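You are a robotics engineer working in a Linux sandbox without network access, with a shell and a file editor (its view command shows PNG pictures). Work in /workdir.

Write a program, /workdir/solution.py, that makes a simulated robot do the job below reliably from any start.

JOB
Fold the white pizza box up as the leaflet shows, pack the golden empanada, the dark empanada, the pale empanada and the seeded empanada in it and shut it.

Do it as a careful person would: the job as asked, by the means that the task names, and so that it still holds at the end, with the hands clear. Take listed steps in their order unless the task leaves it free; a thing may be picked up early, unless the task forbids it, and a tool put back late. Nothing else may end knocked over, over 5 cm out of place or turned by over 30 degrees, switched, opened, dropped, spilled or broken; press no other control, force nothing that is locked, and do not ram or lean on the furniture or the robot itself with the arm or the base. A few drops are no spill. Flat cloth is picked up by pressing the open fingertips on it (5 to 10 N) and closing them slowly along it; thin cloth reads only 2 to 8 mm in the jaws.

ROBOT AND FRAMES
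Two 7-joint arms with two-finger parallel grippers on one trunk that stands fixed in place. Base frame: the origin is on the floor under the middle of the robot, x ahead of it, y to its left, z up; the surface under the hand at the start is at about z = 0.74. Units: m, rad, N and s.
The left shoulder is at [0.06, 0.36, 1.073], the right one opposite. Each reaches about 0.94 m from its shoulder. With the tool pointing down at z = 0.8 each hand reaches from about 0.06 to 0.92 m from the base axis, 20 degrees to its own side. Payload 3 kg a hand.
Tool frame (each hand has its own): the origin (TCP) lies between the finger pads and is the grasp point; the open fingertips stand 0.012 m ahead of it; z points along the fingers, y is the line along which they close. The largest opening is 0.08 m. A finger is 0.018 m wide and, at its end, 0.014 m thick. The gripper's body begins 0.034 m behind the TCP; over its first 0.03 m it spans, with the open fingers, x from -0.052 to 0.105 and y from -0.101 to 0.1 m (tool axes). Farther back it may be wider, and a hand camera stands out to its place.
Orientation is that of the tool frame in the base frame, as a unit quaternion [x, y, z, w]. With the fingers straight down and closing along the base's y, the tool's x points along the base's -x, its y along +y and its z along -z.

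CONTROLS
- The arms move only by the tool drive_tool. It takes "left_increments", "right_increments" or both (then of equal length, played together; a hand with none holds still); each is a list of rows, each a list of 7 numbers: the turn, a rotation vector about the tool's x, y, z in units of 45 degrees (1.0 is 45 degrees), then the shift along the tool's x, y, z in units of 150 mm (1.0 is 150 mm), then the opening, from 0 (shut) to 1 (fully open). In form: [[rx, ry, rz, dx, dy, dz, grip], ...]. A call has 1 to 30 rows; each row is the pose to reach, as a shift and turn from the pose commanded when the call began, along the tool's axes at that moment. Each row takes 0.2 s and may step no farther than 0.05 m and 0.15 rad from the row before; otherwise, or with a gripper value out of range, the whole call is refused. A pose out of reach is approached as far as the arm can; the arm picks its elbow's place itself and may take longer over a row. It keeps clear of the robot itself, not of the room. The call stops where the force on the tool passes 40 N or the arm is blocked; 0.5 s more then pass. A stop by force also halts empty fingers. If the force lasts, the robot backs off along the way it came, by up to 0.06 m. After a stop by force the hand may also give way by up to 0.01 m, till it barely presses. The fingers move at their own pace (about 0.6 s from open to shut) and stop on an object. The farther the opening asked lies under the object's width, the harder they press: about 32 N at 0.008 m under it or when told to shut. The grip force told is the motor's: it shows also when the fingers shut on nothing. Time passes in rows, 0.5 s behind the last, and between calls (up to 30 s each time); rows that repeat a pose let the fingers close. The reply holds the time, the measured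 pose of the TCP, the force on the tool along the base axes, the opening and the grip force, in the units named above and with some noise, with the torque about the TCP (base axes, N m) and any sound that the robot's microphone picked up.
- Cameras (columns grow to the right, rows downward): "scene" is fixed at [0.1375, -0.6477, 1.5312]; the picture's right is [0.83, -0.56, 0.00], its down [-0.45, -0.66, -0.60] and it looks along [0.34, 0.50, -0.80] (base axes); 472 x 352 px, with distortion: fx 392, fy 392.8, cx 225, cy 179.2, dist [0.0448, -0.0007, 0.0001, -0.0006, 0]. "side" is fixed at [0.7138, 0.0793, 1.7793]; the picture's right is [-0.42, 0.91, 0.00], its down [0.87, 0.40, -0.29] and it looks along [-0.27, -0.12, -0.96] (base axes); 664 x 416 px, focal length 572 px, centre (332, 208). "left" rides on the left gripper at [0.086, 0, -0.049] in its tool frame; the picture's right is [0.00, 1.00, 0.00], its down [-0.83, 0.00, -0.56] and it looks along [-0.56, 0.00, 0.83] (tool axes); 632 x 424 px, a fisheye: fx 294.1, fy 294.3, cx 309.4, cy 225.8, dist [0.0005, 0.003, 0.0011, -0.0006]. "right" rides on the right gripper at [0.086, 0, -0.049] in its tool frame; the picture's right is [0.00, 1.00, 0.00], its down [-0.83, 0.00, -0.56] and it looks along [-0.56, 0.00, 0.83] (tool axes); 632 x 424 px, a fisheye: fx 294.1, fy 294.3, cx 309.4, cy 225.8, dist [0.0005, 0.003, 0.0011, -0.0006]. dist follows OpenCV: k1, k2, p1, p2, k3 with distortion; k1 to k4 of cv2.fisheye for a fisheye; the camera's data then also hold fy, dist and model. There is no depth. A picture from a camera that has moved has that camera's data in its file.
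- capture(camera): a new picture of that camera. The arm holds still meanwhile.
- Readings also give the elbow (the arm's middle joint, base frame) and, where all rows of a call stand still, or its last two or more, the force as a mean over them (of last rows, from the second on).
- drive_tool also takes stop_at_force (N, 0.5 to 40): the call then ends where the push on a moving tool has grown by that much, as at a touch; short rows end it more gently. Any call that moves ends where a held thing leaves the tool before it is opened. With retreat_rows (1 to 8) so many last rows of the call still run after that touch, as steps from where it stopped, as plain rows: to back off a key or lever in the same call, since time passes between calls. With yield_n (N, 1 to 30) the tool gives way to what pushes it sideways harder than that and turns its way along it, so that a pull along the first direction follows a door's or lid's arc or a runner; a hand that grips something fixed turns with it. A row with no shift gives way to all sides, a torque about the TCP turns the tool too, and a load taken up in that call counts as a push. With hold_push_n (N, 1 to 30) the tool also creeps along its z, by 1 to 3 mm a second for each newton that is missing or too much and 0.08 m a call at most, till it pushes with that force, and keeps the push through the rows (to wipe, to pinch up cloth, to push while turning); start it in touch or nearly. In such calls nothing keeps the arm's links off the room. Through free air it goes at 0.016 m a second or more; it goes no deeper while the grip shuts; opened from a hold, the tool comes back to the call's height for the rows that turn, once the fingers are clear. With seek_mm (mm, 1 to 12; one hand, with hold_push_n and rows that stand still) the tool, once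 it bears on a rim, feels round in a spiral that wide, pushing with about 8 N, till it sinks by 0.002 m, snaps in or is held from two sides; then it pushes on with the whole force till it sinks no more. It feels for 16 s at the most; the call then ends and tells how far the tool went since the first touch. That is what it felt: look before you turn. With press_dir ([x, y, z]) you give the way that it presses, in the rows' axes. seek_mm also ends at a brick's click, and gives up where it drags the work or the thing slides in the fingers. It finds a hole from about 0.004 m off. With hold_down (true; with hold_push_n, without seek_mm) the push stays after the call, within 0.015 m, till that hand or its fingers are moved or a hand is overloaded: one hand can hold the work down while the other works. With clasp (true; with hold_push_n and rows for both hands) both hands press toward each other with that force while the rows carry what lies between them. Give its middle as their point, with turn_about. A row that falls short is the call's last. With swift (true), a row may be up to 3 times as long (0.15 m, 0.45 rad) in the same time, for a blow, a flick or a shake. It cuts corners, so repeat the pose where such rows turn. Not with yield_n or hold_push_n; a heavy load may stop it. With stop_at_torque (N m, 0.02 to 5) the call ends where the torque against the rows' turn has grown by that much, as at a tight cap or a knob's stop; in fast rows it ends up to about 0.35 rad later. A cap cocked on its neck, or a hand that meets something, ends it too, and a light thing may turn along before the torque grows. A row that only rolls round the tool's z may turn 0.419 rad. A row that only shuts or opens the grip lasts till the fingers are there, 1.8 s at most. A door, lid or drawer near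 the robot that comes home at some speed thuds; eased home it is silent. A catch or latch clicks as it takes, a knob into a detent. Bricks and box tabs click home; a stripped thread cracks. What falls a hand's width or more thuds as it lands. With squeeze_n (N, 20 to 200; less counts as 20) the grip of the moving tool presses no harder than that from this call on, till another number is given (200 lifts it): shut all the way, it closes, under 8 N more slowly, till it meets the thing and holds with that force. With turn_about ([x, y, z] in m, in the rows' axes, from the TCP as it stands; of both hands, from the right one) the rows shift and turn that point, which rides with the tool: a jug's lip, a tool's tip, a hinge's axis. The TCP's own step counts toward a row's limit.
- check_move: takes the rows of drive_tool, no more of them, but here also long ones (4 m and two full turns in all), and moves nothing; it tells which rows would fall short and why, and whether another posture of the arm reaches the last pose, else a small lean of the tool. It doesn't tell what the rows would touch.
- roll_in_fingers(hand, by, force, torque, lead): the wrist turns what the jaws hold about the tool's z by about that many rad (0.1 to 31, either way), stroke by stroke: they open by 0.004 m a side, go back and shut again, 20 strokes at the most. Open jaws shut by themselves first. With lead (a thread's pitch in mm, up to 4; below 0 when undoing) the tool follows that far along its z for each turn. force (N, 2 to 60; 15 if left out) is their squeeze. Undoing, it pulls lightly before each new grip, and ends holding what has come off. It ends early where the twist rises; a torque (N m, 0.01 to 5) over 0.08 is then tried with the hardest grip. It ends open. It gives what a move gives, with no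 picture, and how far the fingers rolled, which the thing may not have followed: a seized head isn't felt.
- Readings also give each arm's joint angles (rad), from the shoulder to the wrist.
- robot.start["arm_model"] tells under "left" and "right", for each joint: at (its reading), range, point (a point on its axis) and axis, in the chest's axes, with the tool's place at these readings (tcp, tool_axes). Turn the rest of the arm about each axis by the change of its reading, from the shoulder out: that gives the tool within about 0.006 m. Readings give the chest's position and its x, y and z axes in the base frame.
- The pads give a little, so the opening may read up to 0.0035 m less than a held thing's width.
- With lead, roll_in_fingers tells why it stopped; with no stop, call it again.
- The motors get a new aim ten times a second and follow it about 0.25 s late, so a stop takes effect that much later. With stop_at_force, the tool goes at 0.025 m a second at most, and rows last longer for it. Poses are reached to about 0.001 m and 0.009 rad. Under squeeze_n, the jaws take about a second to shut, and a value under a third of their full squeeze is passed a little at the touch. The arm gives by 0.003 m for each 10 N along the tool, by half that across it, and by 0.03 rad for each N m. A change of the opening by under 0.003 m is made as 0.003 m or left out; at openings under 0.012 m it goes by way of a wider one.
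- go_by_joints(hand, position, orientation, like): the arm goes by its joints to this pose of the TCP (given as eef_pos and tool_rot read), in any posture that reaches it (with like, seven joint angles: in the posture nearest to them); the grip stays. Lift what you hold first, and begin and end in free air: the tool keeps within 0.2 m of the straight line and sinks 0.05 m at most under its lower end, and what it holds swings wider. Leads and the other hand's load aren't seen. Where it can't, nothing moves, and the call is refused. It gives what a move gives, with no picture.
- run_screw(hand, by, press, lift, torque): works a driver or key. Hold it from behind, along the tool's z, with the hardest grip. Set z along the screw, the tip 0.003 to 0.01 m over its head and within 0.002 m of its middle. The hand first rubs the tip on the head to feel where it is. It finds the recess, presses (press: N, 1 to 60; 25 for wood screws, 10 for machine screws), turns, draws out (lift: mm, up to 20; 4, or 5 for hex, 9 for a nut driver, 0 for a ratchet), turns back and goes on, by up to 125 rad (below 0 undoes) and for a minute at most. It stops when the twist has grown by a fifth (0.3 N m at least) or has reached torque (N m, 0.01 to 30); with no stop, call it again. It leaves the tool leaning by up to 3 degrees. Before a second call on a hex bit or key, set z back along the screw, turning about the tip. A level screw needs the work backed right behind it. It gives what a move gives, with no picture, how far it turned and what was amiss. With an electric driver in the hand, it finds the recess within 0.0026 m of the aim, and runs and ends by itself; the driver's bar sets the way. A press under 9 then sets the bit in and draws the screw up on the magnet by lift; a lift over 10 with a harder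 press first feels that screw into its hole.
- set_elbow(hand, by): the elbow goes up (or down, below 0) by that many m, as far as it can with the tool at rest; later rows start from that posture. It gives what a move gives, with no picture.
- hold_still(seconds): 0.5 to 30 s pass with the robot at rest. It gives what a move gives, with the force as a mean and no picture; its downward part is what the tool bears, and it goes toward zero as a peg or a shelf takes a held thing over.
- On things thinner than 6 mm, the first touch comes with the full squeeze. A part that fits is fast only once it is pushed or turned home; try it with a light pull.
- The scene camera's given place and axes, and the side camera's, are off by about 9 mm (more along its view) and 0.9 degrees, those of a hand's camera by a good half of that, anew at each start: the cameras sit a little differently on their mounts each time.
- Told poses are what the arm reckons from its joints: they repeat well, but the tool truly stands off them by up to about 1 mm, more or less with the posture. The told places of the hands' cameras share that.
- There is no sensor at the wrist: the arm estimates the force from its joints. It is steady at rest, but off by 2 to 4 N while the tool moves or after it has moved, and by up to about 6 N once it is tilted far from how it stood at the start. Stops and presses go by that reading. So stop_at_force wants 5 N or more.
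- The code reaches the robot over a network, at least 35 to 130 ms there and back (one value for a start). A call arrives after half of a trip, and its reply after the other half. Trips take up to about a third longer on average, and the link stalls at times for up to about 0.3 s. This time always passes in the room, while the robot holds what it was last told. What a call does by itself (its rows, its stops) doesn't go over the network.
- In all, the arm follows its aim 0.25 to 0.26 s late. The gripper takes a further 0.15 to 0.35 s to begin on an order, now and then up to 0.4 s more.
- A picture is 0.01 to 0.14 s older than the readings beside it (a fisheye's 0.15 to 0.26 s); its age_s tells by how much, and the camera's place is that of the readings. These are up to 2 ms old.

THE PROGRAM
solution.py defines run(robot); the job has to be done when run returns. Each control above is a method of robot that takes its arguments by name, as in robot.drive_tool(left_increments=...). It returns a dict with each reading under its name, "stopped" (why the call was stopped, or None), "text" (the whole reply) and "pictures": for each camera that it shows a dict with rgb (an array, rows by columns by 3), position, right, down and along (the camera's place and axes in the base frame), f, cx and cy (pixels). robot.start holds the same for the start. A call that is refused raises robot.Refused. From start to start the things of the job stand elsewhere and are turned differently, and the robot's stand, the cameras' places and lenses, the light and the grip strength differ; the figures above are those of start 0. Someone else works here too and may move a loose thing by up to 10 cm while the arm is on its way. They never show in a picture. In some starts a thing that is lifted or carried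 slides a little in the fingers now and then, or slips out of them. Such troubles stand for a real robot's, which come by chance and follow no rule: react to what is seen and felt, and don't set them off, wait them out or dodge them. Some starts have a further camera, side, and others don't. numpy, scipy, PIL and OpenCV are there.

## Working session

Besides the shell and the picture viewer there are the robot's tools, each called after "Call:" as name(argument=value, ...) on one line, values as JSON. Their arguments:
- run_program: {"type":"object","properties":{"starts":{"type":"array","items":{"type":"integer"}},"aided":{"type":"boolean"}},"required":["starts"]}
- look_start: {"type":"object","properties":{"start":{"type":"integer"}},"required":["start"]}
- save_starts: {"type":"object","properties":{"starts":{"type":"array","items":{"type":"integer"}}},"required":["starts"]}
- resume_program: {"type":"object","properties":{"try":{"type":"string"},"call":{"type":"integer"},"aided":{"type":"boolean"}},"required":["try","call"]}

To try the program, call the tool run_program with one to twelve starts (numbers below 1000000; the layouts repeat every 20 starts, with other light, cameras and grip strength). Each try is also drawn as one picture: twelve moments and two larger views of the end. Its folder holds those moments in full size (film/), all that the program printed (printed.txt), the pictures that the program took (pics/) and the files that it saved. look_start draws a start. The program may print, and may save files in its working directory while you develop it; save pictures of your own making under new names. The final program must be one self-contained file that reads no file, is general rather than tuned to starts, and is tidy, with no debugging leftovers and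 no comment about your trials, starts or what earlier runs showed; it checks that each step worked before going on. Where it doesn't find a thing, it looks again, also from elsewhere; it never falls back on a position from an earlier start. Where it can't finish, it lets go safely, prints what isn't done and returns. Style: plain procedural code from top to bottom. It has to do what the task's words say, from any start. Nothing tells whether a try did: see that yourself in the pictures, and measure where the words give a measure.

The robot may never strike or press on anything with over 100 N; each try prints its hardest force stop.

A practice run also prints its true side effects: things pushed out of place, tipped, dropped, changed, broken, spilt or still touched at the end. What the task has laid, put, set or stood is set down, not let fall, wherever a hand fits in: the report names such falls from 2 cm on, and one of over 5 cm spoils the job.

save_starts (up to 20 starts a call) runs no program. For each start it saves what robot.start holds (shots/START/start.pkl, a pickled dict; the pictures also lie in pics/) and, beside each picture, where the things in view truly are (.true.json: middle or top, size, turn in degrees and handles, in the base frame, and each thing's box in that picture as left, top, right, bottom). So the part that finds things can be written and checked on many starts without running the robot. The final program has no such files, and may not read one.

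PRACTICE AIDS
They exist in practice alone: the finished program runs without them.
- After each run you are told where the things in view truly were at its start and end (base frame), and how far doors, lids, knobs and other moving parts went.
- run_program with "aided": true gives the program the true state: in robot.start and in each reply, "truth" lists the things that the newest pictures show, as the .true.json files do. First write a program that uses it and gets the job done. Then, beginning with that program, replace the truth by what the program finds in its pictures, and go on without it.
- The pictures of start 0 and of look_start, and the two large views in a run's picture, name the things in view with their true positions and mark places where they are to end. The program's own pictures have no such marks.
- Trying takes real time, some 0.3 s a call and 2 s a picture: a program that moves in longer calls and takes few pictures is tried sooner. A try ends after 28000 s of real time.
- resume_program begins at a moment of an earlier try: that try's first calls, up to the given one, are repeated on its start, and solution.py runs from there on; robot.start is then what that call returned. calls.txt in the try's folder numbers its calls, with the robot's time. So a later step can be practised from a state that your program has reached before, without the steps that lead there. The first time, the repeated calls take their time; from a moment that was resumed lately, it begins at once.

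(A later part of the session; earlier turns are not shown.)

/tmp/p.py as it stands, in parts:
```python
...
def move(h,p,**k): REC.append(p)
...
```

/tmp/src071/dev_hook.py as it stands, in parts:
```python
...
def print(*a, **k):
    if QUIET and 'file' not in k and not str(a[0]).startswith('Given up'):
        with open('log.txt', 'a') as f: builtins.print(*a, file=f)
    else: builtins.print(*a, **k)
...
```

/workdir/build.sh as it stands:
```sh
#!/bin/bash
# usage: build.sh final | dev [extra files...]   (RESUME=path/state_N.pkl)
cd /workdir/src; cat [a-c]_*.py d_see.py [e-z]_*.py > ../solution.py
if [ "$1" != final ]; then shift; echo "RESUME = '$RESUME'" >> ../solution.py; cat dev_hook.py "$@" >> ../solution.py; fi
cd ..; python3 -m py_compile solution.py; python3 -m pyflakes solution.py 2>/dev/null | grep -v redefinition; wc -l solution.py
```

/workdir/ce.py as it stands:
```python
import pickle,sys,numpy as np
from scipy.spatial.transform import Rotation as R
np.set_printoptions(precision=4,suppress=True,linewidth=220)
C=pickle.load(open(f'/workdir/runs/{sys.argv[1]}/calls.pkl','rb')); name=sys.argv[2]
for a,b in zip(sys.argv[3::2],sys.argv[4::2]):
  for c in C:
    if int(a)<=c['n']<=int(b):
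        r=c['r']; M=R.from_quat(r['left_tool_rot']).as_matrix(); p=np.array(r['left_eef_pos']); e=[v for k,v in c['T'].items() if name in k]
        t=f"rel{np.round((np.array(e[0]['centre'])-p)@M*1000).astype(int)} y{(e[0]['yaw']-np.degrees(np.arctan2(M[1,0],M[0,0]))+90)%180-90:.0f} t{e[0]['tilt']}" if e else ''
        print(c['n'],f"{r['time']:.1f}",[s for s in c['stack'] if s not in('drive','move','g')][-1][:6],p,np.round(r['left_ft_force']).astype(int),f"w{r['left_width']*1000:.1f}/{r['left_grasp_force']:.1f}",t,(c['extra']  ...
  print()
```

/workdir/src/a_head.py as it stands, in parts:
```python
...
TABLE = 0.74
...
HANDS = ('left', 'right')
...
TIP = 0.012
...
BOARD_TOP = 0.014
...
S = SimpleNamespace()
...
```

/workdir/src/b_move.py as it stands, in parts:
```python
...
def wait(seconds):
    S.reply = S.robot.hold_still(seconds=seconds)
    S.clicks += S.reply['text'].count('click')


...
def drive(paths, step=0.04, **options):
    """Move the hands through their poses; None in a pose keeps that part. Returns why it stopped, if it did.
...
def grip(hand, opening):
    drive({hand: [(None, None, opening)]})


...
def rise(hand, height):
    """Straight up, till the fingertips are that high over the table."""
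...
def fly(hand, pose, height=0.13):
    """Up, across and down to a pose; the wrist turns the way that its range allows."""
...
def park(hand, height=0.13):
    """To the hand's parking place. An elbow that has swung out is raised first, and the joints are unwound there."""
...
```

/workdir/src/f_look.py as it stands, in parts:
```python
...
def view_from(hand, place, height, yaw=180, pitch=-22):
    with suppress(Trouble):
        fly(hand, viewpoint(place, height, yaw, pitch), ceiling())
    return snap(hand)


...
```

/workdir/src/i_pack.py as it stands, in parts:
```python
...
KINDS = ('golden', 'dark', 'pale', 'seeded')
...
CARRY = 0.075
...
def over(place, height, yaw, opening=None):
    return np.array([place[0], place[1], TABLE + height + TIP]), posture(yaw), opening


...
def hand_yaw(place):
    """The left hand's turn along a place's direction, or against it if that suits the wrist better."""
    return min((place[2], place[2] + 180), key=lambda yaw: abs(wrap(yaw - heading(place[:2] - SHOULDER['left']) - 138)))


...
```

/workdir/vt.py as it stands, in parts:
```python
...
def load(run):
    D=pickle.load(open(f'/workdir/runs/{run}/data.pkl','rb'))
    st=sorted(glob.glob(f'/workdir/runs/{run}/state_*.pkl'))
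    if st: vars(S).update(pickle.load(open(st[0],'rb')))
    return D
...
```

```bash
cd /workdir; cat /tmp/h.py; ls runs/069_start5; tail -40 runs/069_start5/solution.py
```

```text
import pickle,glob,numpy as np,re
rows=[]
for f in sorted(glob.glob('runs/0[67]*/calls.pkl')):
    C=pickle.load(open(f,'rb')); W=sorted({round(c['r']['left_width']*1000,1) for c in C if .04<c['r']['left_width']<.058})
    n=0
    for a,c,d in zip(C,C[1:],C[2:]):
        if 'left_increments' in c['kw'] and len(c['kw']['left_increments'])==1 and np.abs(c['kw']['left_increments'][0][:6]).max()<1e-6:
            ask=c['kw']['left_increments'][-1][6]*80; w0=a['r']['left_width']*1000; w=c['r']['left_width']*1000
            if 40<ask<62 and w0>ask+1:
                rows.append((f[5:-10],c['n'],w0,a['r']['left_grasp_force'],ask,w,c['r']['left_grasp_force'],c['r']['time']-a['r']['time'],d['r']['left_width']*1000,d['r']['left_grasp_force'])); n+=1
    print(f[5:-10],n,W[-14:])
pickle.dump(rows,open('/tmp/rows.pkl','wb'))
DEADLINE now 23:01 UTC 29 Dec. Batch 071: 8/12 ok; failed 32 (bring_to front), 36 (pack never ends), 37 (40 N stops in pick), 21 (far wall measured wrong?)
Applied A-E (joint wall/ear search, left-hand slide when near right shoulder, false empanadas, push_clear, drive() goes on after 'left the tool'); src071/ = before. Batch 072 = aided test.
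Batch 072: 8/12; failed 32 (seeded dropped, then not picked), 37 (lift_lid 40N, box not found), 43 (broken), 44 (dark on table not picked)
calls.pkl
calls.txt
data.pkl
film.png
log.txt
printed.txt
solution.py
_run = run
def run(robot):
    S.offset = 0
    try: _run(Counted(robot))
    except SystemError: pass
    except Exception: traceback.print_exc(limit=-3, file=__import__('sys').stdout)
    finally: dump()
_work = work; SKIP = 0; STEP = [0]
def work(*a):
    STEP[0] += 1
    if STEP[0] > SKIP: _work(*a)
    if STEP[0] == LAST: raise SystemError('last step')
LAST = 0
QUIET = True
def do_job(to_do):
    S.mount = {h: np.zeros(6) for h in HANDS}; S.table_edge = 0.2
    park('right', 0.26)
    T = view_from('left', (0.5, 0.22), 0.42).T
    b = T['serving board']; S.board = np.array([*b['centre'][:2], b['yaw']]); S.box = np.array([5., 5, 180])
    for k, name in enumerate(KINDS):
        e = T[name + ' empanada']; place = np.array([*e['centre'][:2], e['yaw']])
        flip = min((0, 180), key=lambda flip: abs(wrap(place[2] + flip - heading(place[:2] - SHOULDER['left']) - 138)))
        yaw = place[2] + flip
        fly('left', over(place, CARRY, yaw, 0.066), CARRY)
        move('left', over(place, BOARD_TOP + 0.035, yaw))
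        move('left', over(place, BOARD_TOP + 0.005, yaw), stop_at_force=6)
        grip('left', 0.06); grip('left', 0.056)
        print('==', name); rng = np.random.default_rng(k)
        for trial in range(13):
            grip('left', 0.056 + rng.uniform(-.0005, .0005)); grip('left', 0.0513 + rng.uniform(-.0005, .0005)); w0 = S.reply['left_width']; t0 = S.reply['time']
            opening = w0 - 0.00375
            stop = drive({'left': [(None, None, opening)]}); a = S.reply['left_width'], S.reply['left_grasp_force'], S.reply['time'] - t0; wait(0.5)
            msg = f"{opening*1000:.1f} from {w0*1000:.1f}: {a[0]*1000:.1f} {a[1]:.1f} t{a[2]:.1f} -> {S.reply['left_width']*1000:.1f} {S.reply['left_grasp_force']:.1f} {'STOP' if stop else ''}"
            if k == 3:
                move('left', over(place, BOARD_TOP + 0.012, yaw)); move('left', over(place, BOARD_TOP + 0.02, yaw))
                msg += f" lifted {named(S.reply['truth'])[name + ' empanada']['centre'][2] - .767:.3f} {S.reply['left_grasp_force']:.1f}"
                drive({'left': [over(place, BOARD_TOP + 0.005, yaw)]})
            print(msg)
            if a[0] < 0.045 or S.reply['left_grasp_force'] < 0.4: break
        grip('left', 0.058); rise('left', CARRY)
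```

```bash
cd /workdir; python3 - <<'E'
import pickle,numpy as np
R=pickle.load(open('/tmp/rows.pkl','rb'))
R=[r for r in R if r[6]>0.6 and r[4]<50]
print(len(R))
# events
ev=[r for r in R if r[6]>9]
for r in ev: print('EV',r[0],r[1],'w0 %.1f f0 %.1f ask %.2f -> w %.1f f %.1f dt %.2f | %.1f %.1f'%r[2:])
import collections
ok=[r for r in R if r[6]<=9]
print('ok by start: over-ask (w-ask) and force')
for k,g in __import__('itertools').groupby(ok,key=lambda r:r[0]):
    g=list(g); o=np.array([r[5]-r[4] for r in g]); f=np.array([r[6] for r in g]); d=np.array([r[2]-r[4] for r in g])
    print(k,len(g),'over %.2f..%.2f'%(o.min(),o.max()),'f %.1f..%.1f'%(f.min(),f.max()),'step',np.unique(np.round(d,1))[:8], 'dt %.2f..%.2f'%(min(r[7] for r in g),max(r[7] for r in g)))
E
```

```text
405
EV 067_start15 18 w0 50.6 f0 0.0 ask 46.50 -> w 40.9 f 14.0 dt 1.30 | 46.4 0.0
EV 067_start5 18 w0 50.8 f0 0.0 ask 46.50 -> w 39.8 f 13.3 dt 1.40 | 46.0 0.0
EV 068_start13 35 w0 52.3 f0 0.0 ask 47.80 -> w 43.7 f 11.7 dt 1.20 | 47.7 0.0
EV 068_start13 99 w0 48.9 f0 0.0 ask 45.80 -> w 41.8 f 12.5 dt 1.30 | 45.6 0.0
EV 068_start13 151 w0 52.9 f0 0.0 ask 46.60 -> w 44.1 f 16.0 dt 1.00 | 46.6 0.4
EV 068_start14 105 w0 51.8 f0 0.2 ask 48.60 -> w 43.3 f 18.5 dt 1.30 | 48.8 0.1
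EV 068_start5 47 w0 51.5 f0 0.0 ask 47.00 -> w 40.2 f 13.1 dt 1.30 | 47.2 0.1
EV 068_start5 69 w0 51.7 f0 0.1 ask 48.60 -> w 42.0 f 12.1 dt 1.30 | 48.4 0.1
EV 072_start42 534 w0 50.9 f0 0.0 ask 47.18 -> w 43.0 f 17.1 dt 1.20 | 47.2 0.1
EV 072_start43 651 w0 50.7 f0 0.0 ask 46.98 -> w 42.1 f 19.1 dt 1.40 | 46.4 0.1
ok by start: over-ask (w-ask) and force
067_start11 2 over 0.50..0.50 f 2.2..2.9 step [3.7] dt 1.30..1.30
067_start13 3 over 0.60..1.70 f 1.7..3.2 step [3.7 5. ] dt 1.00..1.30
067_start14 2 over 0.40..0.40 f 2.8..4.0 step [3.4 3.8] dt 1.30..1.30
067_start15 2 over 0.40..0.40 f 2.0..2.2 step [3.7 4. ] dt 1.30..1.40
067_start5 4 over -0.50..0.50 f 0.9..5.0 step [3.6 3.7 4.2] dt 1.10..1.30
067_start7 3 over 0.50..1.30 f 2.2..3.7 step [3.7 4.4 4.7] dt 1.00..1.50
068_start13 25 over -6.00..0.50 f 0.7..7.1 step [3.1 3.2 3.4 3.5 3.6 3.7 4.1 4.3] dt 1.00..1.40
068_start14 15 over -1.20..0.40 f 0.7..4.7 step [2.8 3.5 3.6 3.7 4.  4.1 4.3 5.5] dt 0.90..5.60
068_start15 22 over -1.50..0.40 f 0.7..5.0 step [2.9 3.1 3.3 3.5 3.6 3.7 3.8 4. ] dt 0.90..1.40
068_start5 25 over -1.40..0.40 f 0.7..4.4 step [2.8 3.5 3.6 3.7 3.8 3.9 4.  4.1] dt 0.90..5.60
069_start13 51 over 0.15..1.05 f 0.7..2.7 step [3.7 3.8] dt 1.20..1.50
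069_start14 52 over -1.05..0.85 f 1.9..6.4 step [3.8] dt 1.20..1.40
069_start15 52 over 0.05..0.65 f 1.4..3.4 step [3.7 3.8] dt 1.20..1.50
069_start5 52 over 0.05..0.55 f 1.2..3.8 step [3.7 3.8] dt 1.10..1.40
071_start20 4 over 0.42..1.02 f 3.3..4.7 step [3.7] dt 1.20..1.30
071_start26 4 over 0.22..0.92 f 3.4..4.2 step [3.7] dt 1.30..1.30
071_start29 4 over 0.82..1.02 f 2.2..3.0 step [3.7] dt 1.20..1.30
071_start31 4 over 0.72..1.12 f 2.9..3.5 step [3.7] dt 1.30..1.30
071_start33 4 over 0.52..0.72 f 2.7..4.1 step [3.7] dt 1.20..1.30
071_start34 4 over 0.32..0.82 f 3.0..3.9 step [3.7] dt 1.30..1.30
071_start35 4 over 0.42..0.82 f 2.3..3.5 step [3.7] dt 1.20..1.30
071_start36 4 over 0.52..0.82 f 3.5..4.9 step [3.7] dt 1.30..1.30
071_start38 4 over 0.12..0.42 f 2.7..3.5 step [3.7 4.7] dt 1.00..1.30
072_start21 4 over 0.62..0.62 f 2.1..3.5 step [3.7] dt 1.20..1.30
072_start32 4 over 0.72..1.12 f 2.8..4.9 step [3.7] dt 1.20..1.30
072_start34 4 over 0.32..0.62 f 2.2..3.9 step [3.7] dt 1.30..1.30
072_start36 4 over 0.42..0.62 f 3.0..4.1 step [3.7] dt 1.30..1.40
072_start42 5 over -0.08..0.72 f 1.0..4.4 step [3.7 4.7] dt 1.20..1.40
072_start43 7 over -0.18..1.02 f 1.3..5.0 step [3.7] dt 1.30..1.40
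072_start44 5 over 0.62..1.02 f 2.1..2.6 step [3.7] dt 1.30..1.40
072_start45 4 over 0.42..0.62 f 3.2..4.5 step [3.7] dt 1.30..1.30
072_start47 4 over 0.42..0.72 f 2.3..4.1 step [3.7] dt 1.30..1.40
072_start48 4 over 0.52..0.92 f 2.1..4.1 step [2.7 3.7] dt 1.30..1.30
072_start59 4 over 0.52..0.82 f 3.6..4.0 step [3.7] dt 1.20..1.30
```

```bash
cd /workdir; python3 - <<'E'
import pickle,numpy as np
R=pickle.load(open('/tmp/rows.pkl','rb'))
for r in R:
    if r[0][:3] in('067','068') and r[4]<50.2:
        fr=(r[2]-r[4])%1
        if fr<.58 or fr>.88 or r[6]>6: print(r[0],r[1],'w0 %.1f f0 %.1f ask %.2f -> w %.1f f %.1f dt %.2f | %.1f %.1f'%r[2:],'fr %.1f'%fr,'EV' if r[6]>9 else '')
E
python3 ce.py 072_start42 gold 528 540 | cut -c1-120
```

```text
067_start13 35 w0 50.8 f0 0.1 ask 45.80 -> w 47.5 f 3.2 dt 1.00 | 47.5 2.8 fr 0.0 
067_start14 31 w0 50.7 f0 0.0 ask 47.30 -> w 47.7 f 4.0 dt 1.30 | 47.7 4.1 fr 0.4 
067_start15 18 w0 50.6 f0 0.0 ask 46.50 -> w 40.9 f 14.0 dt 1.30 | 46.4 0.0 fr 0.1 EV
067_start15 26 w0 48.4 f0 0.0 ask 44.90 -> w 44.4 f 0.1 dt 1.20 | 44.4 0.1 fr 0.5 
067_start15 30 w0 48.4 f0 0.1 ask 44.10 -> w 44.4 f 0.0 dt 1.10 | 44.4 0.0 fr 0.3 
067_start15 34 w0 47.3 f0 0.0 ask 43.30 -> w 43.1 f 0.0 dt 1.90 | 43.1 0.1 fr 0.0 
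067_start15 55 w0 51.3 f0 0.0 ask 47.30 -> w 47.7 f 2.0 dt 1.40 | 47.7 2.8 fr 1.0 
067_start5 18 w0 50.8 f0 0.0 ask 46.50 -> w 39.8 f 13.3 dt 1.40 | 46.0 0.0 fr 0.3 EV
067_start5 22 w0 50.0 f0 0.0 ask 45.70 -> w 46.0 f 0.1 dt 1.10 | 46.0 0.0 fr 0.3 
067_start5 26 w0 49.0 f0 0.0 ask 44.90 -> w 45.0 f 0.0 dt 1.00 | 45.0 0.1 fr 0.1 
067_start5 30 w0 48.0 f0 0.0 ask 44.10 -> w 44.0 f 0.1 dt 1.30 | 44.0 0.0 fr 0.9 
067_start5 55 w0 51.5 f0 0.1 ask 47.30 -> w 46.8 f 5.0 dt 1.10 | 46.8 5.4 fr 0.2 
067_start7 35 w0 51.7 f0 0.1 ask 47.30 -> w 47.8 f 3.7 dt 1.50 | 47.8 3.0 fr 0.4 
068_start13 11 w0 52.9 f0 0.1 ask 49.40 -> w 49.1 f 0.3 dt 1.40 | 49.1 0.1 fr 0.5 
068_start13 14 w0 53.3 f0 0.1 ask 49.20 -> w 49.6 f 0.8 dt 1.40 | 49.6 1.1 fr 0.1 
068_start13 23 w0 52.9 f0 0.0 ask 48.60 -> w 47.7 f 3.0 dt 1.00 | 47.7 2.9 fr 0.3 
068_start13 26 w0 52.5 f0 0.1 ask 48.40 -> w 47.9 f 6.3 dt 1.00 | 46.8 4.2 fr 0.1 
068_start13 32 w0 51.4 f0 0.1 ask 48.00 -> w 48.3 f 1.4 dt 1.30 | 48.3 1.4 fr 0.4 
068_start13 35 w0 52.3 f0 0.0 ask 47.80 -> w 43.7 f 11.7 dt 1.20 | 47.7 0.0 fr 0.5 EV
068_start13 45 w0 52.7 f0 0.1 ask 49.40 -> w 49.8 f 0.1 dt 1.40 | 49.8 0.0 fr 0.3 
068_start13 48 w0 52.7 f0 0.1 ask 49.20 -> w 48.9 f 0.8 dt 1.30 | 48.9 0.3 fr 0.5 
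068_start13 51 w0 52.1 f0 0.0 ask 49.00 -> w 49.1 f 0.1 dt 1.30 | 49.3 0.3 fr 0.1 
068_start13 54 w0 52.3 f0 0.0 ask 48.80 -> w 47.7 f 2.3 dt 1.30 | 47.7 3.2 fr 0.5 
068_start13 57 w0 51.7 f0 0.0 ask 48.60 -> w 48.9 f 0.8 dt 1.30 | 48.9 0.9 fr 0.1 
068_start13 63 w0 51.4 f0 0.0 ask 48.20 -> w 47.5 f 2.9 dt 1.30 | 47.5 2.7 fr 0.2 
068_start13 66 w0 51.4 f0 0.1 ask 48.00 -> w 46.8 f 2.1 dt 1.30 | 47.7 0.1 fr 0.4 
068_start13 72 w0 50.6 f0 0.0 ask 47.60 -> w 47.7 f 0.1 dt 1.30 | 47.7 0.0 fr 1.0 
068_start13 75 w0 50.6 f0 0.1 ask 47.40 -> w 47.7 f 0.0 dt 1.30 | 47.7 0.1 fr 0.2 
068_start13 78 w0 50.6 f0 0.0 ask 47.20 -> w 47.7 f 0.0 dt 1.30 | 47.7 0.0 fr 0.4 
068_start13 87 w0 49.6 f0 0.1 ask 46.60 -> w 46.6 f 0.1 dt 1.30 | 46.6 0.1 fr 1.0 
068_start13 90 w0 49.6 f0 0.1 ask 46.40 -> w 46.6 f 0.0 dt 1.30 | 46.6 0.0 fr 0.2 
068_start13 93 w0 49.6 f0 0.0 ask 46.20 -> w 46.6 f 0.3 dt 1.40 | 46.6 0.0 fr 0.4 
068_start13 99 w0 48.9 f0 0.0 ask 45.80 -> w 41.8 f 12.5 dt 1.30 | 45.6 0.0 fr 0.1 EV
068_start13 109 w0 56.5 f0 0.1 ask 49.40 -> w 49.6 f 0.0 dt 0.90 | 49.6 0.2 fr 0.1 
068_start13 112 w0 55.4 f0 0.1 ask 49.20 -> w 49.6 f 0.1 dt 5.60 | 49.6 0.1 fr 0.2 
068_start13 118 w0 54.8 f0 0.0 ask 48.80 -> w 49.1 f 0.5 dt 1.20 | 49.1 0.3 fr 0.0 
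068_start13 124 w0 54.6 f0 0.0 ask 48.40 -> w 47.3 f 4.7 dt 1.00 | 47.0 4.0 fr 0.2 
068_start13 136 w0 54.0 f0 0.2 ask 47.60 -> w 48.1 f 0.0 dt 5.60 | 48.1 0.1 fr 0.4 
068_start13 139 w0 52.9 f0 0.1 ask 47.40 -> w 47.5 f 0.7 dt 1.00 | 47.5 1.2 fr 0.5 
068_start13 142 w0 53.3 f0 0.1 ask 47.20 -> w 46.2 f 2.9 dt 1.20 | 46.2 2.5 fr 0.1 
068_start13 145 w0 53.1 f0 0.2 ask 47.00 -> w 47.5 f 1.2 dt 1.20 | 47.5 0.2 fr 0.1 
068_start13 151 w0 52.9 f0 0.0 ask 46.60 -> w 44.1 f 16.0 dt 1.00 | 46.6 0.4 fr 0.3 EV
068_start13 161 w0 52.7 f0 0.1 ask 49.40 -> w 49.8 f 0.1 dt 1.30 | 49.8 0.1 fr 0.3 
068_start13 167 w0 52.7 f0 0.0 ask 49.20 -> w 48.9 f 0.9 dt 1.30 | 48.9 0.6 fr 0.5 
068_start13 173 w0 52.9 f0 0.0 ask 49.00 -> w 49.3 f 0.5 dt 1.40 | 49.3 0.3 fr 0.9 
068_start13 179 w0 53.1 f0 0.1 ask 48.80 -> w 47.7 f 2.2 dt 1.40 | 47.7 2.8 fr 0.3 
068_start13 185 w0 52.5 f0 0.1 ask 48.60 -> w 48.3 f 0.1 dt 1.30 | 48.3 0.0 fr 0.9 
068_start13 191 w0 52.5 f0 0.0 ask 48.40 -> w 42.4 f 7.1 dt 1.00 | 48.7 0.9 fr 0.1 
068_start14 11 w0 52.9 f0 0.0 ask 49.40 -> w 49.2 f 0.2 dt 1.20 | 49.2 1.0 fr 0.5 
068_start14 14 w0 53.3 f0 0.1 ask 49.20 -> w 49.2 f 0.5 dt 1.30 | 49.2 0.1 fr 0.1 
068_start14 17 w0 53.3 f0 0.0 ask 49.00 -> w 49.6 f 0.4 dt 0.90 | 49.6 0.1 fr 0.3 
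068_start14 23 w0 52.5 f0 0.1 ask 48.60 -> w 48.8 f 0.0 dt 1.70 | 48.8 0.1 fr 0.9 
068_start14 26 w0 52.9 f0 0.0 ask 48.40 -> w 48.8 f 0.2 dt 1.10 | 48.8 0.0 fr 0.5 
068_start14 35 w0 51.8 f0 0.0 ask 47.80 -> w 47.7 f 0.1 dt 1.20 | 47.7 0.1 fr 1.0 
068_start14 38 w0 51.8 f0 0.1 ask 47.60 -> w 47.7 f 0.1 dt 1.00 | 47.7 0.1 fr 0.2 
068_start14 41 w0 51.8 f0 0.1 ask 47.40 -> w 47.7 f 0.1 dt 1.00 | 47.7 0.1 fr 0.4 
068_start14 44 w0 50.7 f0 0.0 ask 47.20 -> w 46.6 f 0.1 dt 1.20 | 46.6 0.0 fr 0.5 
068_start14 50 w0 50.7 f0 0.0 ask 46.80 -> w 46.6 f 0.1 dt 1.10 | 46.6 0.0 fr 0.9 
068_start14 53 w0 50.7 f0 0.1 ask 46.60 -> w 46.6 f 0.1 dt 1.10 | 46.6 0.1 fr 0.1 
068_start14 56 w0 50.7 f0 0.1 ask 46.40 -> w 46.6 f 0.1 dt 1.00 | 46.6 0.1 fr 0.3 
068_start14 62 w0 50.0 f0 0.0 ask 46.00 -> w 46.2 f 0.8 dt 5.60 | 46.2 0.6 fr 1.0 
068_start14 65 w0 50.3 f0 0.2 ask 45.80 -> w 46.2 f 0.1 dt 1.90 | 46.2 0.1 fr 0.5 
068_start14 74 w0 49.2 f0 0.1 ask 45.20 -> w 45.1 f 0.2 dt 1.00 | 45.1 0.2 fr 1.0 
068_start14 77 w0 49.2 f0 0.1 ask 45.00 -> w 45.1 f 0.0 dt 1.10 | 45.1 0.0 fr 0.2 
068_start14 80 w0 49.2 f0 0.2 ask 44.80 -> w 45.1 f 0.0 dt 1.10 | 45.1 0.1 fr 0.4 
068_start14 83 w0 48.1 f0 0.1 ask 44.60 -> w 44.4 f 0.7 dt 1.30 | 44.4 0.3 fr 0.5 
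068_start14 96 w0 52.5 f0 0.0 ask 49.20 -> w 49.6 f 0.3 dt 1.30 | 49.6 0.2 fr 0.3 
068_start14 99 w0 52.5 f0 0.0 ask 49.00 -> w 49.6 f 0.1 dt 1.20 | 49.6 0.1 fr 0.5 
068_start14 105 w0 51.8 f0 0.2 ask 48.60 -> w 43.3 f 18.5 dt 1.30 | 48.8 0.1 fr 0.2 EV
068_start14 115 w0 55.9 f0 0.0 ask 49.40 -> w 49.2 f 0.7 dt 1.10 | 49.2 0.6 fr 0.5 
068_start14 118 w0 55.1 f0 0.0 ask 49.20 -> w 49.2 f 1.3 dt 1.20 | 49.2 0.6 fr 0.9 
068_start14 121 w0 55.1 f0 0.0 ask 49.00 -> w 49.6 f 0.3 dt 5.50 | 49.6 0.7 fr 0.1 
068_start14 127 w0 54.8 f0 0.1 ask 48.60 -> w 48.8 f 0.0 dt 1.90 | 48.8 0.1 fr 0.2 
068_start14 130 w0 54.8 f0 0.0 ask 48.40 -> w 48.8 f 0.0 dt 1.10 | 48.8 0.0 fr 0.4 
068_start14 142 w0 53.6 f0 0.1 ask 47.60 -> w 47.7 f 0.1 dt 1.00 | 47.7 0.1 fr 1.0 
068_start14 145 w0 53.6 f0 0.1 ask 47.40 -> w 47.7 f 0.0 dt 1.10 | 47.7 0.1 fr 0.2 
068_start14 148 w0 53.6 f0 0.0 ask 47.20 -> w 47.7 f 0.1 dt 1.00 | 47.7 0.1 fr 0.4 
068_start14 151 w0 52.5 f0 0.1 ask 47.00 -> w 46.6 f 1.1 dt 1.00 | 46.6 0.5 fr 0.5 
068_start14 154 w0 52.9 f0 0.0 ask 46.80 -> w 46.6 f 0.1 dt 1.10 | 46.6 0.3 fr 0.1 
068_start14 157 w0 52.9 f0 0.2 ask 46.60 -> w 46.6 f 0.1 dt 5.60 | 46.6 0.0 fr 0.3 
068_start14 160 w0 52.9 f0 0.0 ask 46.40 -> w 46.6 f 0.0 dt 1.00 | 46.6 0.2 fr 0.5 
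068_start14 166 w0 52.2 f0 0.1 ask 46.00 -> w 46.2 f 0.0 dt 1.60 | 46.2 0.0 fr 0.2 
068_start14 175 w0 51.4 f0 0.0 ask 45.40 -> w 45.5 f 0.0 dt 1.20 | 45.5 0.1 fr 1.0 
068_start14 178 w0 51.4 f0 0.1 ask 45.20 -> w 45.5 f 0.2 dt 1.00 | 45.5 0.0 fr 0.2 
068_start14 181 w0 51.4 f0 0.0 ask 45.00 -> w 45.5 f 0.1 dt 1.10 | 45.5 0.1 fr 0.4 
068_start14 184 w0 50.3 f0 0.2 ask 44.80 -> w 44.8 f 1.3 dt 1.20 | 44.8 0.7 fr 0.5 
068_start14 194 w0 52.5 f0 0.1 ask 49.40 -> w 49.6 f 0.0 dt 1.30 | 49.6 0.3 fr 0.1 
068_start14 200 w0 53.6 f0 0.1 ask 49.20 -> w 49.6 f 0.1 dt 1.40 | 49.6 0.0 fr 0.4 
068_start14 206 w0 52.5 f0 0.1 ask 49.00 -> w 48.8 f 1.2 dt 1.30 | 48.8 1.0 fr 0.5 
068_start14 212 w0 52.9 f0 0.0 ask 48.80 -> w 49.2 f 0.7 dt 5.60 | 49.2 1.6 fr 0.1 
068_start14 218 w0 52.9 f0 0.1 ask 48.60 -> w 47.4 f 4.7 dt 1.20 | 47.4 4.5 fr 0.3 
068_start14 224 w0 52.5 f0 0.1 ask 48.40 -> w 48.5 f 0.1 dt 1.70 | 48.5 0.1 fr 0.1 
068_start14 230 w0 52.5 f0 0.0 ask 48.20 -> w 48.5 f 0.0 dt 1.10 | 48.5 0.1 fr 0.3 
068_start14 236 w0 51.4 f0 0.0 ask 48.00 -> w 47.4 f 0.1 dt 1.30 | 47.4 0.0 fr 0.4 
068_start14 254 w0 51.4 f0 0.1 ask 47.40 -> w 47.4 f 0.0 dt 1.20 | 47.4 0.0 fr 1.0 
068_start14 260 w0 51.4 f0 0.0 ask 47.20 -> w 47.4 f 0.1 dt 0.90 | 47.4 0.2 fr 0.2 
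068_start14 266 w0 51.4 f0 0.1 ask 47.00 -> w 47.4 f 0.0 dt 1.00 | 47.4 0.1 fr 0.4 
068_start14 272 w0 50.3 f0 0.1 ask 46.80 -> w 46.6 f 0.4 dt 1.20 | 46.6 0.1 fr 0.5 
068_start14 275 w0 50.7 f0 0.0 ask 46.60 -> w 46.6 f 0.3 dt 1.30 | 46.6 0.4 fr 0.1 
068_start14 278 w0 50.7 f0 0.0 ask 46.40 -> w 46.6 f 0.1 dt 1.10 | 46.6 0.1 fr 0.3 
068_start14 281 w0 50.7 f0 0.0 ask 46.20 -> w 46.6 f 0.1 dt 1.00 | 46.6 0.1 fr 0.5 
068_start14 287 w0 50.0 f0 0.0 ask 45.80 -> w 46.2 f 0.0 dt 1.80 | 46.2 0.1 fr 0.2 
068_start14 296 w0 49.2 f0 0.0 ask 45.20 -> w 45.1 f 0.0 dt 1.30 | 45.1 0.2 fr 1.0 
068_start14 299 w0 49.2 f0 0.0 ask 45.00 -> w 45.1 f 0.1 dt 1.00 | 45.1 0.0 fr 0.2 
068_start14 302 w0 49.2 f0 0.0 ask 44.80 -> w 45.1 f 0.1 dt 0.90 | 45.1 0.0 fr 0.4 
068_start14 305 w0 48.1 f0 0.1 ask 44.60 -> w 44.4 f 0.5 dt 1.30 | 44.4 0.8 fr 0.5 
068_start15 14 w0 53.2 f0 0.1 ask 49.20 -> w 49.5 f 1.5 dt 1.30 | 49.5 1.2 fr 1.0 
068_start15 17 w0 53.5 f0 0.0 ask 49.00 -> w 49.5 f 0.2 dt 5.50 | 49.5 0.5 fr 0.5 
068_start15 23 w0 52.8 f0 0.0 ask 48.60 -> w 48.8 f 0.1 dt 1.80 | 48.8 0.1 fr 0.2 
068_start15 26 w0 52.8 f0 0.0 ask 48.40 -> w 48.8 f 0.0 dt 0.90 | 48.8 0.1 fr 0.4 
068_start15 29 w0 51.7 f0 0.1 ask 48.20 -> w 47.7 f 0.0 dt 1.30 | 47.7 0.0 fr 0.5 
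068_start15 35 w0 51.7 f0 0.1 ask 47.80 -> w 47.7 f 0.0 dt 1.30 | 47.7 0.0 fr 0.9 
068_start15 38 w0 51.7 f0 0.1 ask 47.60 -> w 47.7 f 0.2 dt 0.90 | 47.7 0.1 fr 0.1 
068_start15 41 w0 51.7 f0 0.0 ask 47.40 -> w 47.7 f 0.1 dt 0.90 | 47.7 0.0 fr 0.3 
068_start15 50 w0 50.8 f0 0.0 ask 46.80 -> w 46.9 f 0.2 dt 1.20 | 46.9 0.1 fr 1.0 
068_start15 53 w0 50.8 f0 0.0 ask 46.60 -> w 46.9 f 0.0 dt 1.10 | 46.9 0.0 fr 0.2 
068_start15 56 w0 50.8 f0 0.1 ask 46.40 -> w 46.9 f 0.1 dt 1.30 | 46.9 0.1 fr 0.4 
068_start15 59 w0 49.7 f0 0.1 ask 46.20 -> w 46.0 f 0.1 dt 1.30 | 46.0 1.5 fr 0.5 
068_start15 62 w0 49.9 f0 0.1 ask 46.00 -> w 46.2 f 0.6 dt 1.10 | 46.2 0.3 fr 0.9 
068_start15 65 w0 50.2 f0 0.0 ask 45.80 -> w 46.2 f 0.3 dt 1.00 | 46.2 0.1 fr 0.4 
068_start15 74 w0 49.5 f0 0.0 ask 45.20 -> w 44.0 f 3.7 dt 1.10 | 44.0 3.8 fr 0.3 
068_start15 84 w0 52.8 f0 0.0 ask 49.40 -> w 49.1 f 0.5 dt 1.30 | 49.1 0.5 fr 0.4 
068_start15 87 w0 52.1 f0 0.3 ask 49.20 -> w 49.3 f 1.3 dt 1.30 | 49.3 1.2 fr 0.9 
068_start15 90 w0 52.4 f0 0.1 ask 49.00 -> w 49.5 f 0.3 dt 1.20 | 49.5 0.9 fr 0.4 
068_start15 96 w0 51.7 f0 0.0 ask 48.60 -> w 48.8 f 0.8 dt 1.30 | 48.8 1.0 fr 0.1 
068_start15 99 w0 51.9 f0 0.1 ask 48.40 -> w 48.4 f 1.5 dt 1.30 | 48.4 1.1 fr 0.5 
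068_start15 102 w0 51.5 f0 0.0 ask 48.20 -> w 47.3 f 3.1 dt 1.30 | 48.6 0.1 fr 0.3 
068_start15 111 w0 50.6 f0 0.1 ask 47.60 -> w 47.7 f 0.0 dt 1.30 | 47.7 0.0 fr 1.0 
068_start15 114 w0 50.6 f0 0.2 ask 47.40 -> w 47.7 f 0.0 dt 1.20 | 47.7 0.2 fr 0.2 
068_start15 117 w0 50.6 f0 0.1 ask 47.20 -> w 46.6 f 0.1 dt 1.30 | 46.6 0.1 fr 0.4 
068_start15 123 w0 49.7 f0 0.1 ask 46.80 -> w 46.6 f 0.0 dt 1.30 | 46.6 0.0 fr 0.9 
068_start15 126 w0 49.7 f0 0.0 ask 46.60 -> w 46.6 f 0.0 dt 1.20 | 46.6 0.1 fr 0.1 
068_start15 129 w0 49.7 f0 0.1 ask 46.40 -> w 46.6 f 0.0 dt 1.30 | 46.6 0.0 fr 0.3 
068_start15 132 w0 49.7 f0 0.0 ask 46.20 -> w 46.6 f 0.0 dt 1.30 | 46.6 0.0 fr 0.5 
068_start15 138 w0 48.8 f0 0.0 ask 45.80 -> w 45.8 f 0.5 dt 1.30 | 45.8 0.3 fr 1.0 
068_start15 141 w0 48.8 f0 0.1 ask 45.60 -> w 45.8 f 0.0 dt 1.20 | 45.8 0.1 fr 0.2 
068_start15 144 w0 48.8 f0 0.1 ask 45.40 -> w 46.0 f 0.0 dt 1.30 | 46.0 0.0 fr 0.4 
068_start15 150 w0 48.2 f0 0.1 ask 45.00 -> w 45.3 f 0.4 dt 1.30 | 45.3 0.4 fr 0.2 
068_start15 163 w0 55.9 f0 0.0 ask 49.40 -> w 49.7 f 0.1 dt 1.00 | 49.7 0.1 fr 0.5 
068_start15 169 w0 55.0 f0 0.2 ask 49.00 -> w 49.3 f 1.3 dt 1.10 | 49.3 0.6 fr 0.0 
068_start15 172 w0 55.2 f0 0.1 ask 48.80 -> w 47.3 f 3.6 dt 1.40 | 47.3 3.4 fr 0.4 
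068_start15 178 w0 54.8 f0 0.1 ask 48.40 -> w 47.3 f 3.1 dt 1.30 | 47.3 3.6 fr 0.4 
068_start15 181 w0 54.3 f0 0.0 ask 48.20 -> w 48.6 f 1.3 dt 1.20 | 48.6 0.8 fr 0.1 
068_start15 187 w0 54.1 f0 0.1 ask 47.80 -> w 47.1 f 5.0 dt 0.90 | 47.1 4.0 fr 0.3 
068_start15 190 w0 54.1 f0 0.0 ask 47.60 -> w 47.3 f 0.1 dt 1.90 | 47.3 0.1 fr 0.5 
068_start15 193 w0 53.5 f0 0.1 ask 47.40 -> w 47.3 f 0.0 dt 1.20 | 47.3 0.1 fr 0.1 
068_start15 196 w0 53.5 f0 0.1 ask 47.20 -> w 47.3 f 0.1 dt 1.00 | 47.3 0.1 fr 0.3 
068_start15 199 w0 53.5 f0 0.0 ask 47.00 -> w 47.3 f 0.0 dt 1.10 | 47.3 0.2 fr 0.5 
068_start15 208 w0 52.4 f0 0.0 ask 46.40 -> w 46.4 f 0.2 dt 1.10 | 46.4 0.1 fr 1.0 
068_start15 211 w0 52.4 f0 0.1 ask 46.20 -> w 46.4 f 0.0 dt 1.20 | 46.4 0.0 fr 0.2 
068_start15 214 w0 52.4 f0 0.0 ask 46.00 -> w 46.4 f 0.0 dt 1.10 | 46.4 0.0 fr 0.4 
068_start15 220 w0 51.5 f0 0.1 ask 45.60 -> w 45.3 f 0.0 dt 0.90 | 45.3 0.0 fr 0.9 
068_start15 223 w0 51.5 f0 0.0 ask 45.40 -> w 45.3 f 0.1 dt 0.90 | 45.3 0.1 fr 0.1 
068_start15 226 w0 51.5 f0 0.1 ask 45.20 -> w 45.3 f 0.1 dt 1.20 | 45.3 0.0 fr 0.3 
068_start15 229 w0 51.5 f0 0.0 ask 45.00 -> w 45.3 f 0.1 dt 1.10 | 45.3 0.0 fr 0.5 
068_start15 242 w0 52.6 f0 0.1 ask 49.40 -> w 49.5 f 0.0 dt 1.20 | 49.5 0.0 fr 0.2 
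068_start15 248 w0 53.7 f0 0.1 ask 49.20 -> w 49.5 f 0.1 dt 1.10 | 49.5 0.0 fr 0.5 
068_start15 266 w0 52.6 f0 0.0 ask 48.60 -> w 48.6 f 0.0 dt 1.30 | 48.6 0.2 fr 0.0 
068_start15 272 w0 52.8 f0 0.0 ask 48.40 -> w 48.8 f 0.9 dt 1.00 | 48.8 0.2 fr 0.4 
068_start15 296 w0 51.5 f0 0.1 ask 47.60 -> w 47.5 f 0.1 dt 1.20 | 47.5 0.0 fr 0.9 
068_start15 302 w0 51.5 f0 0.0 ask 47.40 -> w 47.5 f 0.1 dt 1.20 | 47.5 0.0 fr 0.1 
068_start15 308 w0 51.5 f0 0.0 ask 47.20 -> w 47.5 f 0.2 dt 1.10 | 47.5 0.0 fr 0.3 
068_start15 314 w0 51.5 f0 0.0 ask 47.00 -> w 47.5 f 0.1 dt 1.10 | 47.5 0.1 fr 0.5 
068_start15 323 w0 50.6 f0 0.1 ask 46.60 -> w 46.4 f 0.1 dt 1.30 | 46.4 0.1 fr 1.0 
068_start15 326 w0 50.6 f0 0.0 ask 46.40 -> w 46.4 f 0.1 dt 0.90 | 46.4 0.1 fr 0.2 
068_start15 329 w0 50.6 f0 0.2 ask 46.20 -> w 46.4 f 0.0 dt 1.10 | 46.4 0.1 fr 0.4 
068_start15 338 w0 49.5 f0 0.1 ask 45.60 -> w 45.8 f 0.0 dt 1.10 | 45.8 0.3 fr 0.9 
068_start15 341 w0 49.7 f0 0.0 ask 45.40 -> w 45.8 f 0.0 dt 5.60 | 45.8 0.2 fr 0.3 
068_start15 347 w0 49.1 f0 0.0 ask 45.00 -> w 45.3 f 1.0 dt 1.20 | 45.3 0.5 fr 0.1 
068_start5 14 w0 53.2 f0 0.1 ask 49.20 -> w 49.3 f 0.9 dt 1.30 | 49.3 0.3 fr 1.0 
068_start5 17 w0 53.3 f0 0.1 ask 49.00 -> w 49.4 f 0.7 dt 5.50 | 49.4 0.6 fr 0.3 
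068_start5 23 w0 52.7 f0 0.1 ask 48.60 -> w 49.0 f 0.5 dt 0.90 | 49.0 1.3 fr 0.1 
068_start5 26 w0 52.9 f0 0.1 ask 48.40 -> w 47.2 f 3.4 dt 1.00 | 47.2 4.1 fr 0.5 
068_start5 29 w0 52.2 f0 0.1 ask 48.20 -> w 48.5 f 1.6 dt 1.20 | 48.5 1.6 fr 0.0 
068_start5 32 w0 51.5 f0 0.1 ask 48.00 -> w 48.0 f 1.9 dt 1.30 | 48.0 2.5 fr 0.5 
068_start5 35 w0 52.0 f0 0.0 ask 47.80 -> w 47.0 f 4.2 dt 1.00 | 47.0 4.6 fr 0.2 
068_start5 38 w0 52.1 f0 0.1 ask 47.60 -> w 47.0 f 4.4 dt 1.40 | 47.0 4.6 fr 0.5 
068_start5 47 w0 51.5 f0 0.0 ask 47.00 -> w 40.2 f 13.1 dt 1.30 | 47.2 0.1 fr 0.5 EV
068_start5 60 w0 52.4 f0 0.0 ask 49.20 -> w 49.4 f 0.6 dt 1.20 | 49.4 0.7 fr 0.2 
068_start5 69 w0 51.7 f0 0.1 ask 48.60 -> w 42.0 f 12.1 dt 1.30 | 48.4 0.1 fr 0.1 EV
068_start5 79 w0 56.4 f0 0.1 ask 49.40 -> w 49.4 f 0.0 dt 1.10 | 49.4 0.3 fr 0.0 
068_start5 82 w0 55.4 f0 0.0 ask 49.20 -> w 49.4 f 0.6 dt 5.60 | 49.4 0.5 fr 0.2 
068_start5 85 w0 55.4 f0 0.0 ask 49.00 -> w 49.4 f 0.1 dt 0.90 | 49.4 0.0 fr 0.4 
068_start5 91 w0 54.8 f0 0.0 ask 48.60 -> w 48.4 f 0.2 dt 1.80 | 48.4 0.0 fr 0.2 
068_start5 94 w0 54.4 f0 0.0 ask 48.40 -> w 48.4 f 0.0 dt 1.20 | 48.4 0.1 fr 1.0 
068_start5 97 w0 54.4 f0 0.0 ask 48.20 -> w 48.4 f 0.1 dt 1.20 | 48.4 0.0 fr 0.2 
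068_start5 100 w0 54.4 f0 0.1 ask 48.00 -> w 48.4 f 0.1 dt 1.10 | 48.4 0.1 fr 0.4 
068_start5 109 w0 53.4 f0 0.0 ask 47.40 -> w 47.4 f 0.0 dt 1.20 | 47.4 0.0 fr 1.0 
068_start5 112 w0 53.4 f0 0.1 ask 47.20 -> w 47.4 f 0.1 dt 1.10 | 47.4 0.0 fr 0.2 
068_start5 115 w0 53.4 f0 0.0 ask 47.00 -> w 47.4 f 0.0 dt 1.20 | 47.4 0.1 fr 0.4 
068_start5 124 w0 52.4 f0 0.1 ask 46.40 -> w 46.4 f 0.1 dt 1.00 | 46.4 0.1 fr 1.0 
068_start5 127 w0 52.4 f0 0.1 ask 46.20 -> w 46.4 f 0.0 dt 0.90 | 46.4 0.0 fr 0.2 
068_start5 130 w0 52.4 f0 0.0 ask 46.00 -> w 46.4 f 0.0 dt 1.00 | 46.4 0.0 fr 0.4 
068_start5 136 w0 51.5 f0 0.0 ask 45.60 -> w 45.7 f 0.6 dt 1.00 | 45.7 0.8 fr 0.9 
068_start5 139 w0 51.7 f0 0.0 ask 45.40 -> w 45.8 f 0.7 dt 5.60 | 45.8 0.1 fr 0.3 
068_start5 145 w0 51.1 f0 0.1 ask 45.00 -> w 45.4 f 0.7 dt 1.20 | 45.4 1.0 fr 0.1 
068_start5 158 w0 52.7 f0 0.1 ask 49.40 -> w 49.7 f 0.0 dt 1.20 | 49.7 0.0 fr 0.3 
068_start5 176 w0 52.9 f0 0.1 ask 48.80 -> w 49.1 f 1.3 dt 0.90 | 49.1 1.2 fr 0.1 
068_start5 182 w0 53.0 f0 0.0 ask 48.60 -> w 47.2 f 3.4 dt 1.30 | 47.2 3.7 fr 0.4 
068_start5 188 w0 52.3 f0 0.0 ask 48.40 -> w 48.6 f 1.0 dt 1.30 | 48.6 1.6 fr 0.9 
068_start5 194 w0 52.6 f0 0.1 ask 48.20 -> w 47.0 f 3.8 dt 1.40 | 47.0 4.7 fr 0.4 
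068_start5 200 w0 52.1 f0 0.0 ask 48.00 -> w 48.4 f 1.9 dt 1.20 | 48.4 0.9 fr 0.1 
068_start5 212 w0 51.5 f0 0.1 ask 47.60 -> w 47.5 f 0.1 dt 1.30 | 47.5 0.1 fr 0.9 
068_start5 218 w0 51.5 f0 0.1 ask 47.40 -> w 47.5 f 0.1 dt 1.20 | 47.5 0.2 fr 0.1 
068_start5 224 w0 51.5 f0 0.0 ask 47.20 -> w 47.5 f 0.0 dt 1.20 | 47.5 0.0 fr 0.3 
068_start5 230 w0 51.5 f0 0.1 ask 47.00 -> w 47.5 f 0.1 dt 1.20 | 47.5 0.0 fr 0.5 
068_start5 239 w0 50.5 f0 0.0 ask 46.60 -> w 46.6 f 0.1 dt 1.20 | 46.6 0.1 fr 0.9 
068_start5 242 w0 50.5 f0 0.0 ask 46.40 -> w 46.6 f 0.0 dt 1.00 | 46.6 0.1 fr 0.1 
068_start5 245 w0 50.5 f0 0.2 ask 46.20 -> w 46.6 f 0.1 dt 1.10 | 46.6 0.0 fr 0.3 
068_start5 248 w0 50.5 f0 0.1 ask 46.00 -> w 46.6 f 0.1 dt 1.00 | 46.6 0.1 fr 0.5 
068_start5 254 w0 49.6 f0 0.1 ask 45.60 -> w 45.8 f 0.7 dt 0.90 | 45.8 0.7 fr 1.0 
068_start5 257 w0 49.8 f0 0.0 ask 45.40 -> w 45.7 f 0.1 dt 1.80 | 45.7 0.0 fr 0.4 
068_start5 260 w0 49.7 f0 0.1 ask 45.20 -> w 45.7 f 0.0 dt 0.90 | 45.7 0.0 fr 0.5 
529 981.9 lower [0.4359 0.292  0.8015] [-2  1  2] w66.1/0.0 rel[-416  -77   46] y66 t0 
530 985.5 lower [0.4359 0.2924 0.7713] [-1  0  0] w66.1/0.1 rel[-416  -78   16] y66 t0 
531 986.6 grip [0.4359 0.2924 0.7713] [-1  0  0] w59.9/0.1 rel[-416  -78   16] y66 t0 
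532 987.9 grip [0.4359 0.2924 0.7713] [-1  0  0] w56.0/0.0 rel[-416  -78   16] y66 t0 
533 988.9 grip [0.4359 0.2924 0.7713] [-1 -1  1] w50.9/0.0 rel[-416  -78   16] y66 t0 
534 990.1 grip [0.4359 0.2924 0.7714] [-1  0  1] w43.0/17.1 rel[-416  -78   16] y66 t0 stopped in row 1 (le
535 990.9 grip [0.4359 0.2924 0.7714] [-1  0  0] w47.2/0.1 rel[-416  -78   16] y66 t0 
536 992.0 wait [0.4359 0.2924 0.7714] [-1 -1  0] w47.2/0.1 rel[-416  -78   16] y66 t0 
537 993.2 wait [0.4359 0.2924 0.7714] [-1  0  0] w47.2/0.0 rel[-416  -78   16] y66 t0 
538 994.5 grip [0.4359 0.2924 0.7714] [-1  0  1] w50.2/0.0 rel[-416  -78   16] y66 t0 
539 995.9 grip [0.4359 0.2924 0.7714] [-1  0  1] w46.4/1.0 rel[-416  -78   16] y66 t0 
540 997.1 wait [0.4359 0.2924 0.7714] [-1 -1  1] w46.4/0.5 rel[-416  -78   16] y66 t0 
```

```bash
cd /workdir; cp -r src src072
cat > src/dev_g.py <<'E'
QUIET = True
def do_job(to_do):
    S.mount = {h: np.zeros(6) for h in HANDS}; S.table_edge = 0.2
    park('right', 0.26)
    T = view_from('left', (0.5, 0.22), 0.42).T
    b = T['serving board']; S.board = np.array([*b['centre'][:2], b['yaw']]); S.box = np.array([5., 5, 180])
    rng = np.random.default_rng(int(b['centre'][0] * 1e4))
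    for k, name in enumerate(KINDS):
        e = T[name + ' empanada']; place = np.array([*e['centre'][:2], e['yaw']])
        yaw = hand_yaw(place)
        fly('left', over(place, CARRY, yaw, 0.066), CARRY)
        move('left', over(place, BOARD_TOP + 0.035, yaw))
        for trial in range(16):
            h = (0.014, 0.011, 0.008, 0.005)[trial] if k == 0 and trial < 4 else 0.002
            drive({'left': [over(place, BOARD_TOP + h, yaw)]}, step=0.004)
            ws = []
            for o in (0.0615, 0.058, 0.0547, rng.uniform(0.0502, 0.0518)):
                grip('left', o); ws.append(S.reply['left_width'] * 1000)
            wait(0.5); ws.append(S.reply['left_width'] * 1000)
            off = np.array(ws) - ws[-1]; w0 = ws[-1] + np.mean(off - np.round(off))
            fr = rng.uniform(0.55, 1.0) if h == 0.002 else 0.68
            stop = drive({'left': [(None, None, (w0 - 3 - fr) / 1000)]}); a = S.reply['left_width'] * 1000, S.reply['left_grasp_force']; wait(0.6)
            print('TRIAL', k, h * 1000, f"{w0:.2f} {fr:.2f} {a[0]:.1f} {a[1]:.1f} {S.reply['left_width']*1000:.1f} {S.reply['left_grasp_force']:.1f} {(S.reply['left_eef_pos'][2] - TABLE - TIP - BOARD_TOP) * 1000:.1f}", *np.round(ws, 1))
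            grip('left', 0.065)
            if a[0] < 45 or a[1] > 8: break
        rise('left', CARRY)
E
./build.sh dev dev_g.py
```

```text
1532 solution.py
```

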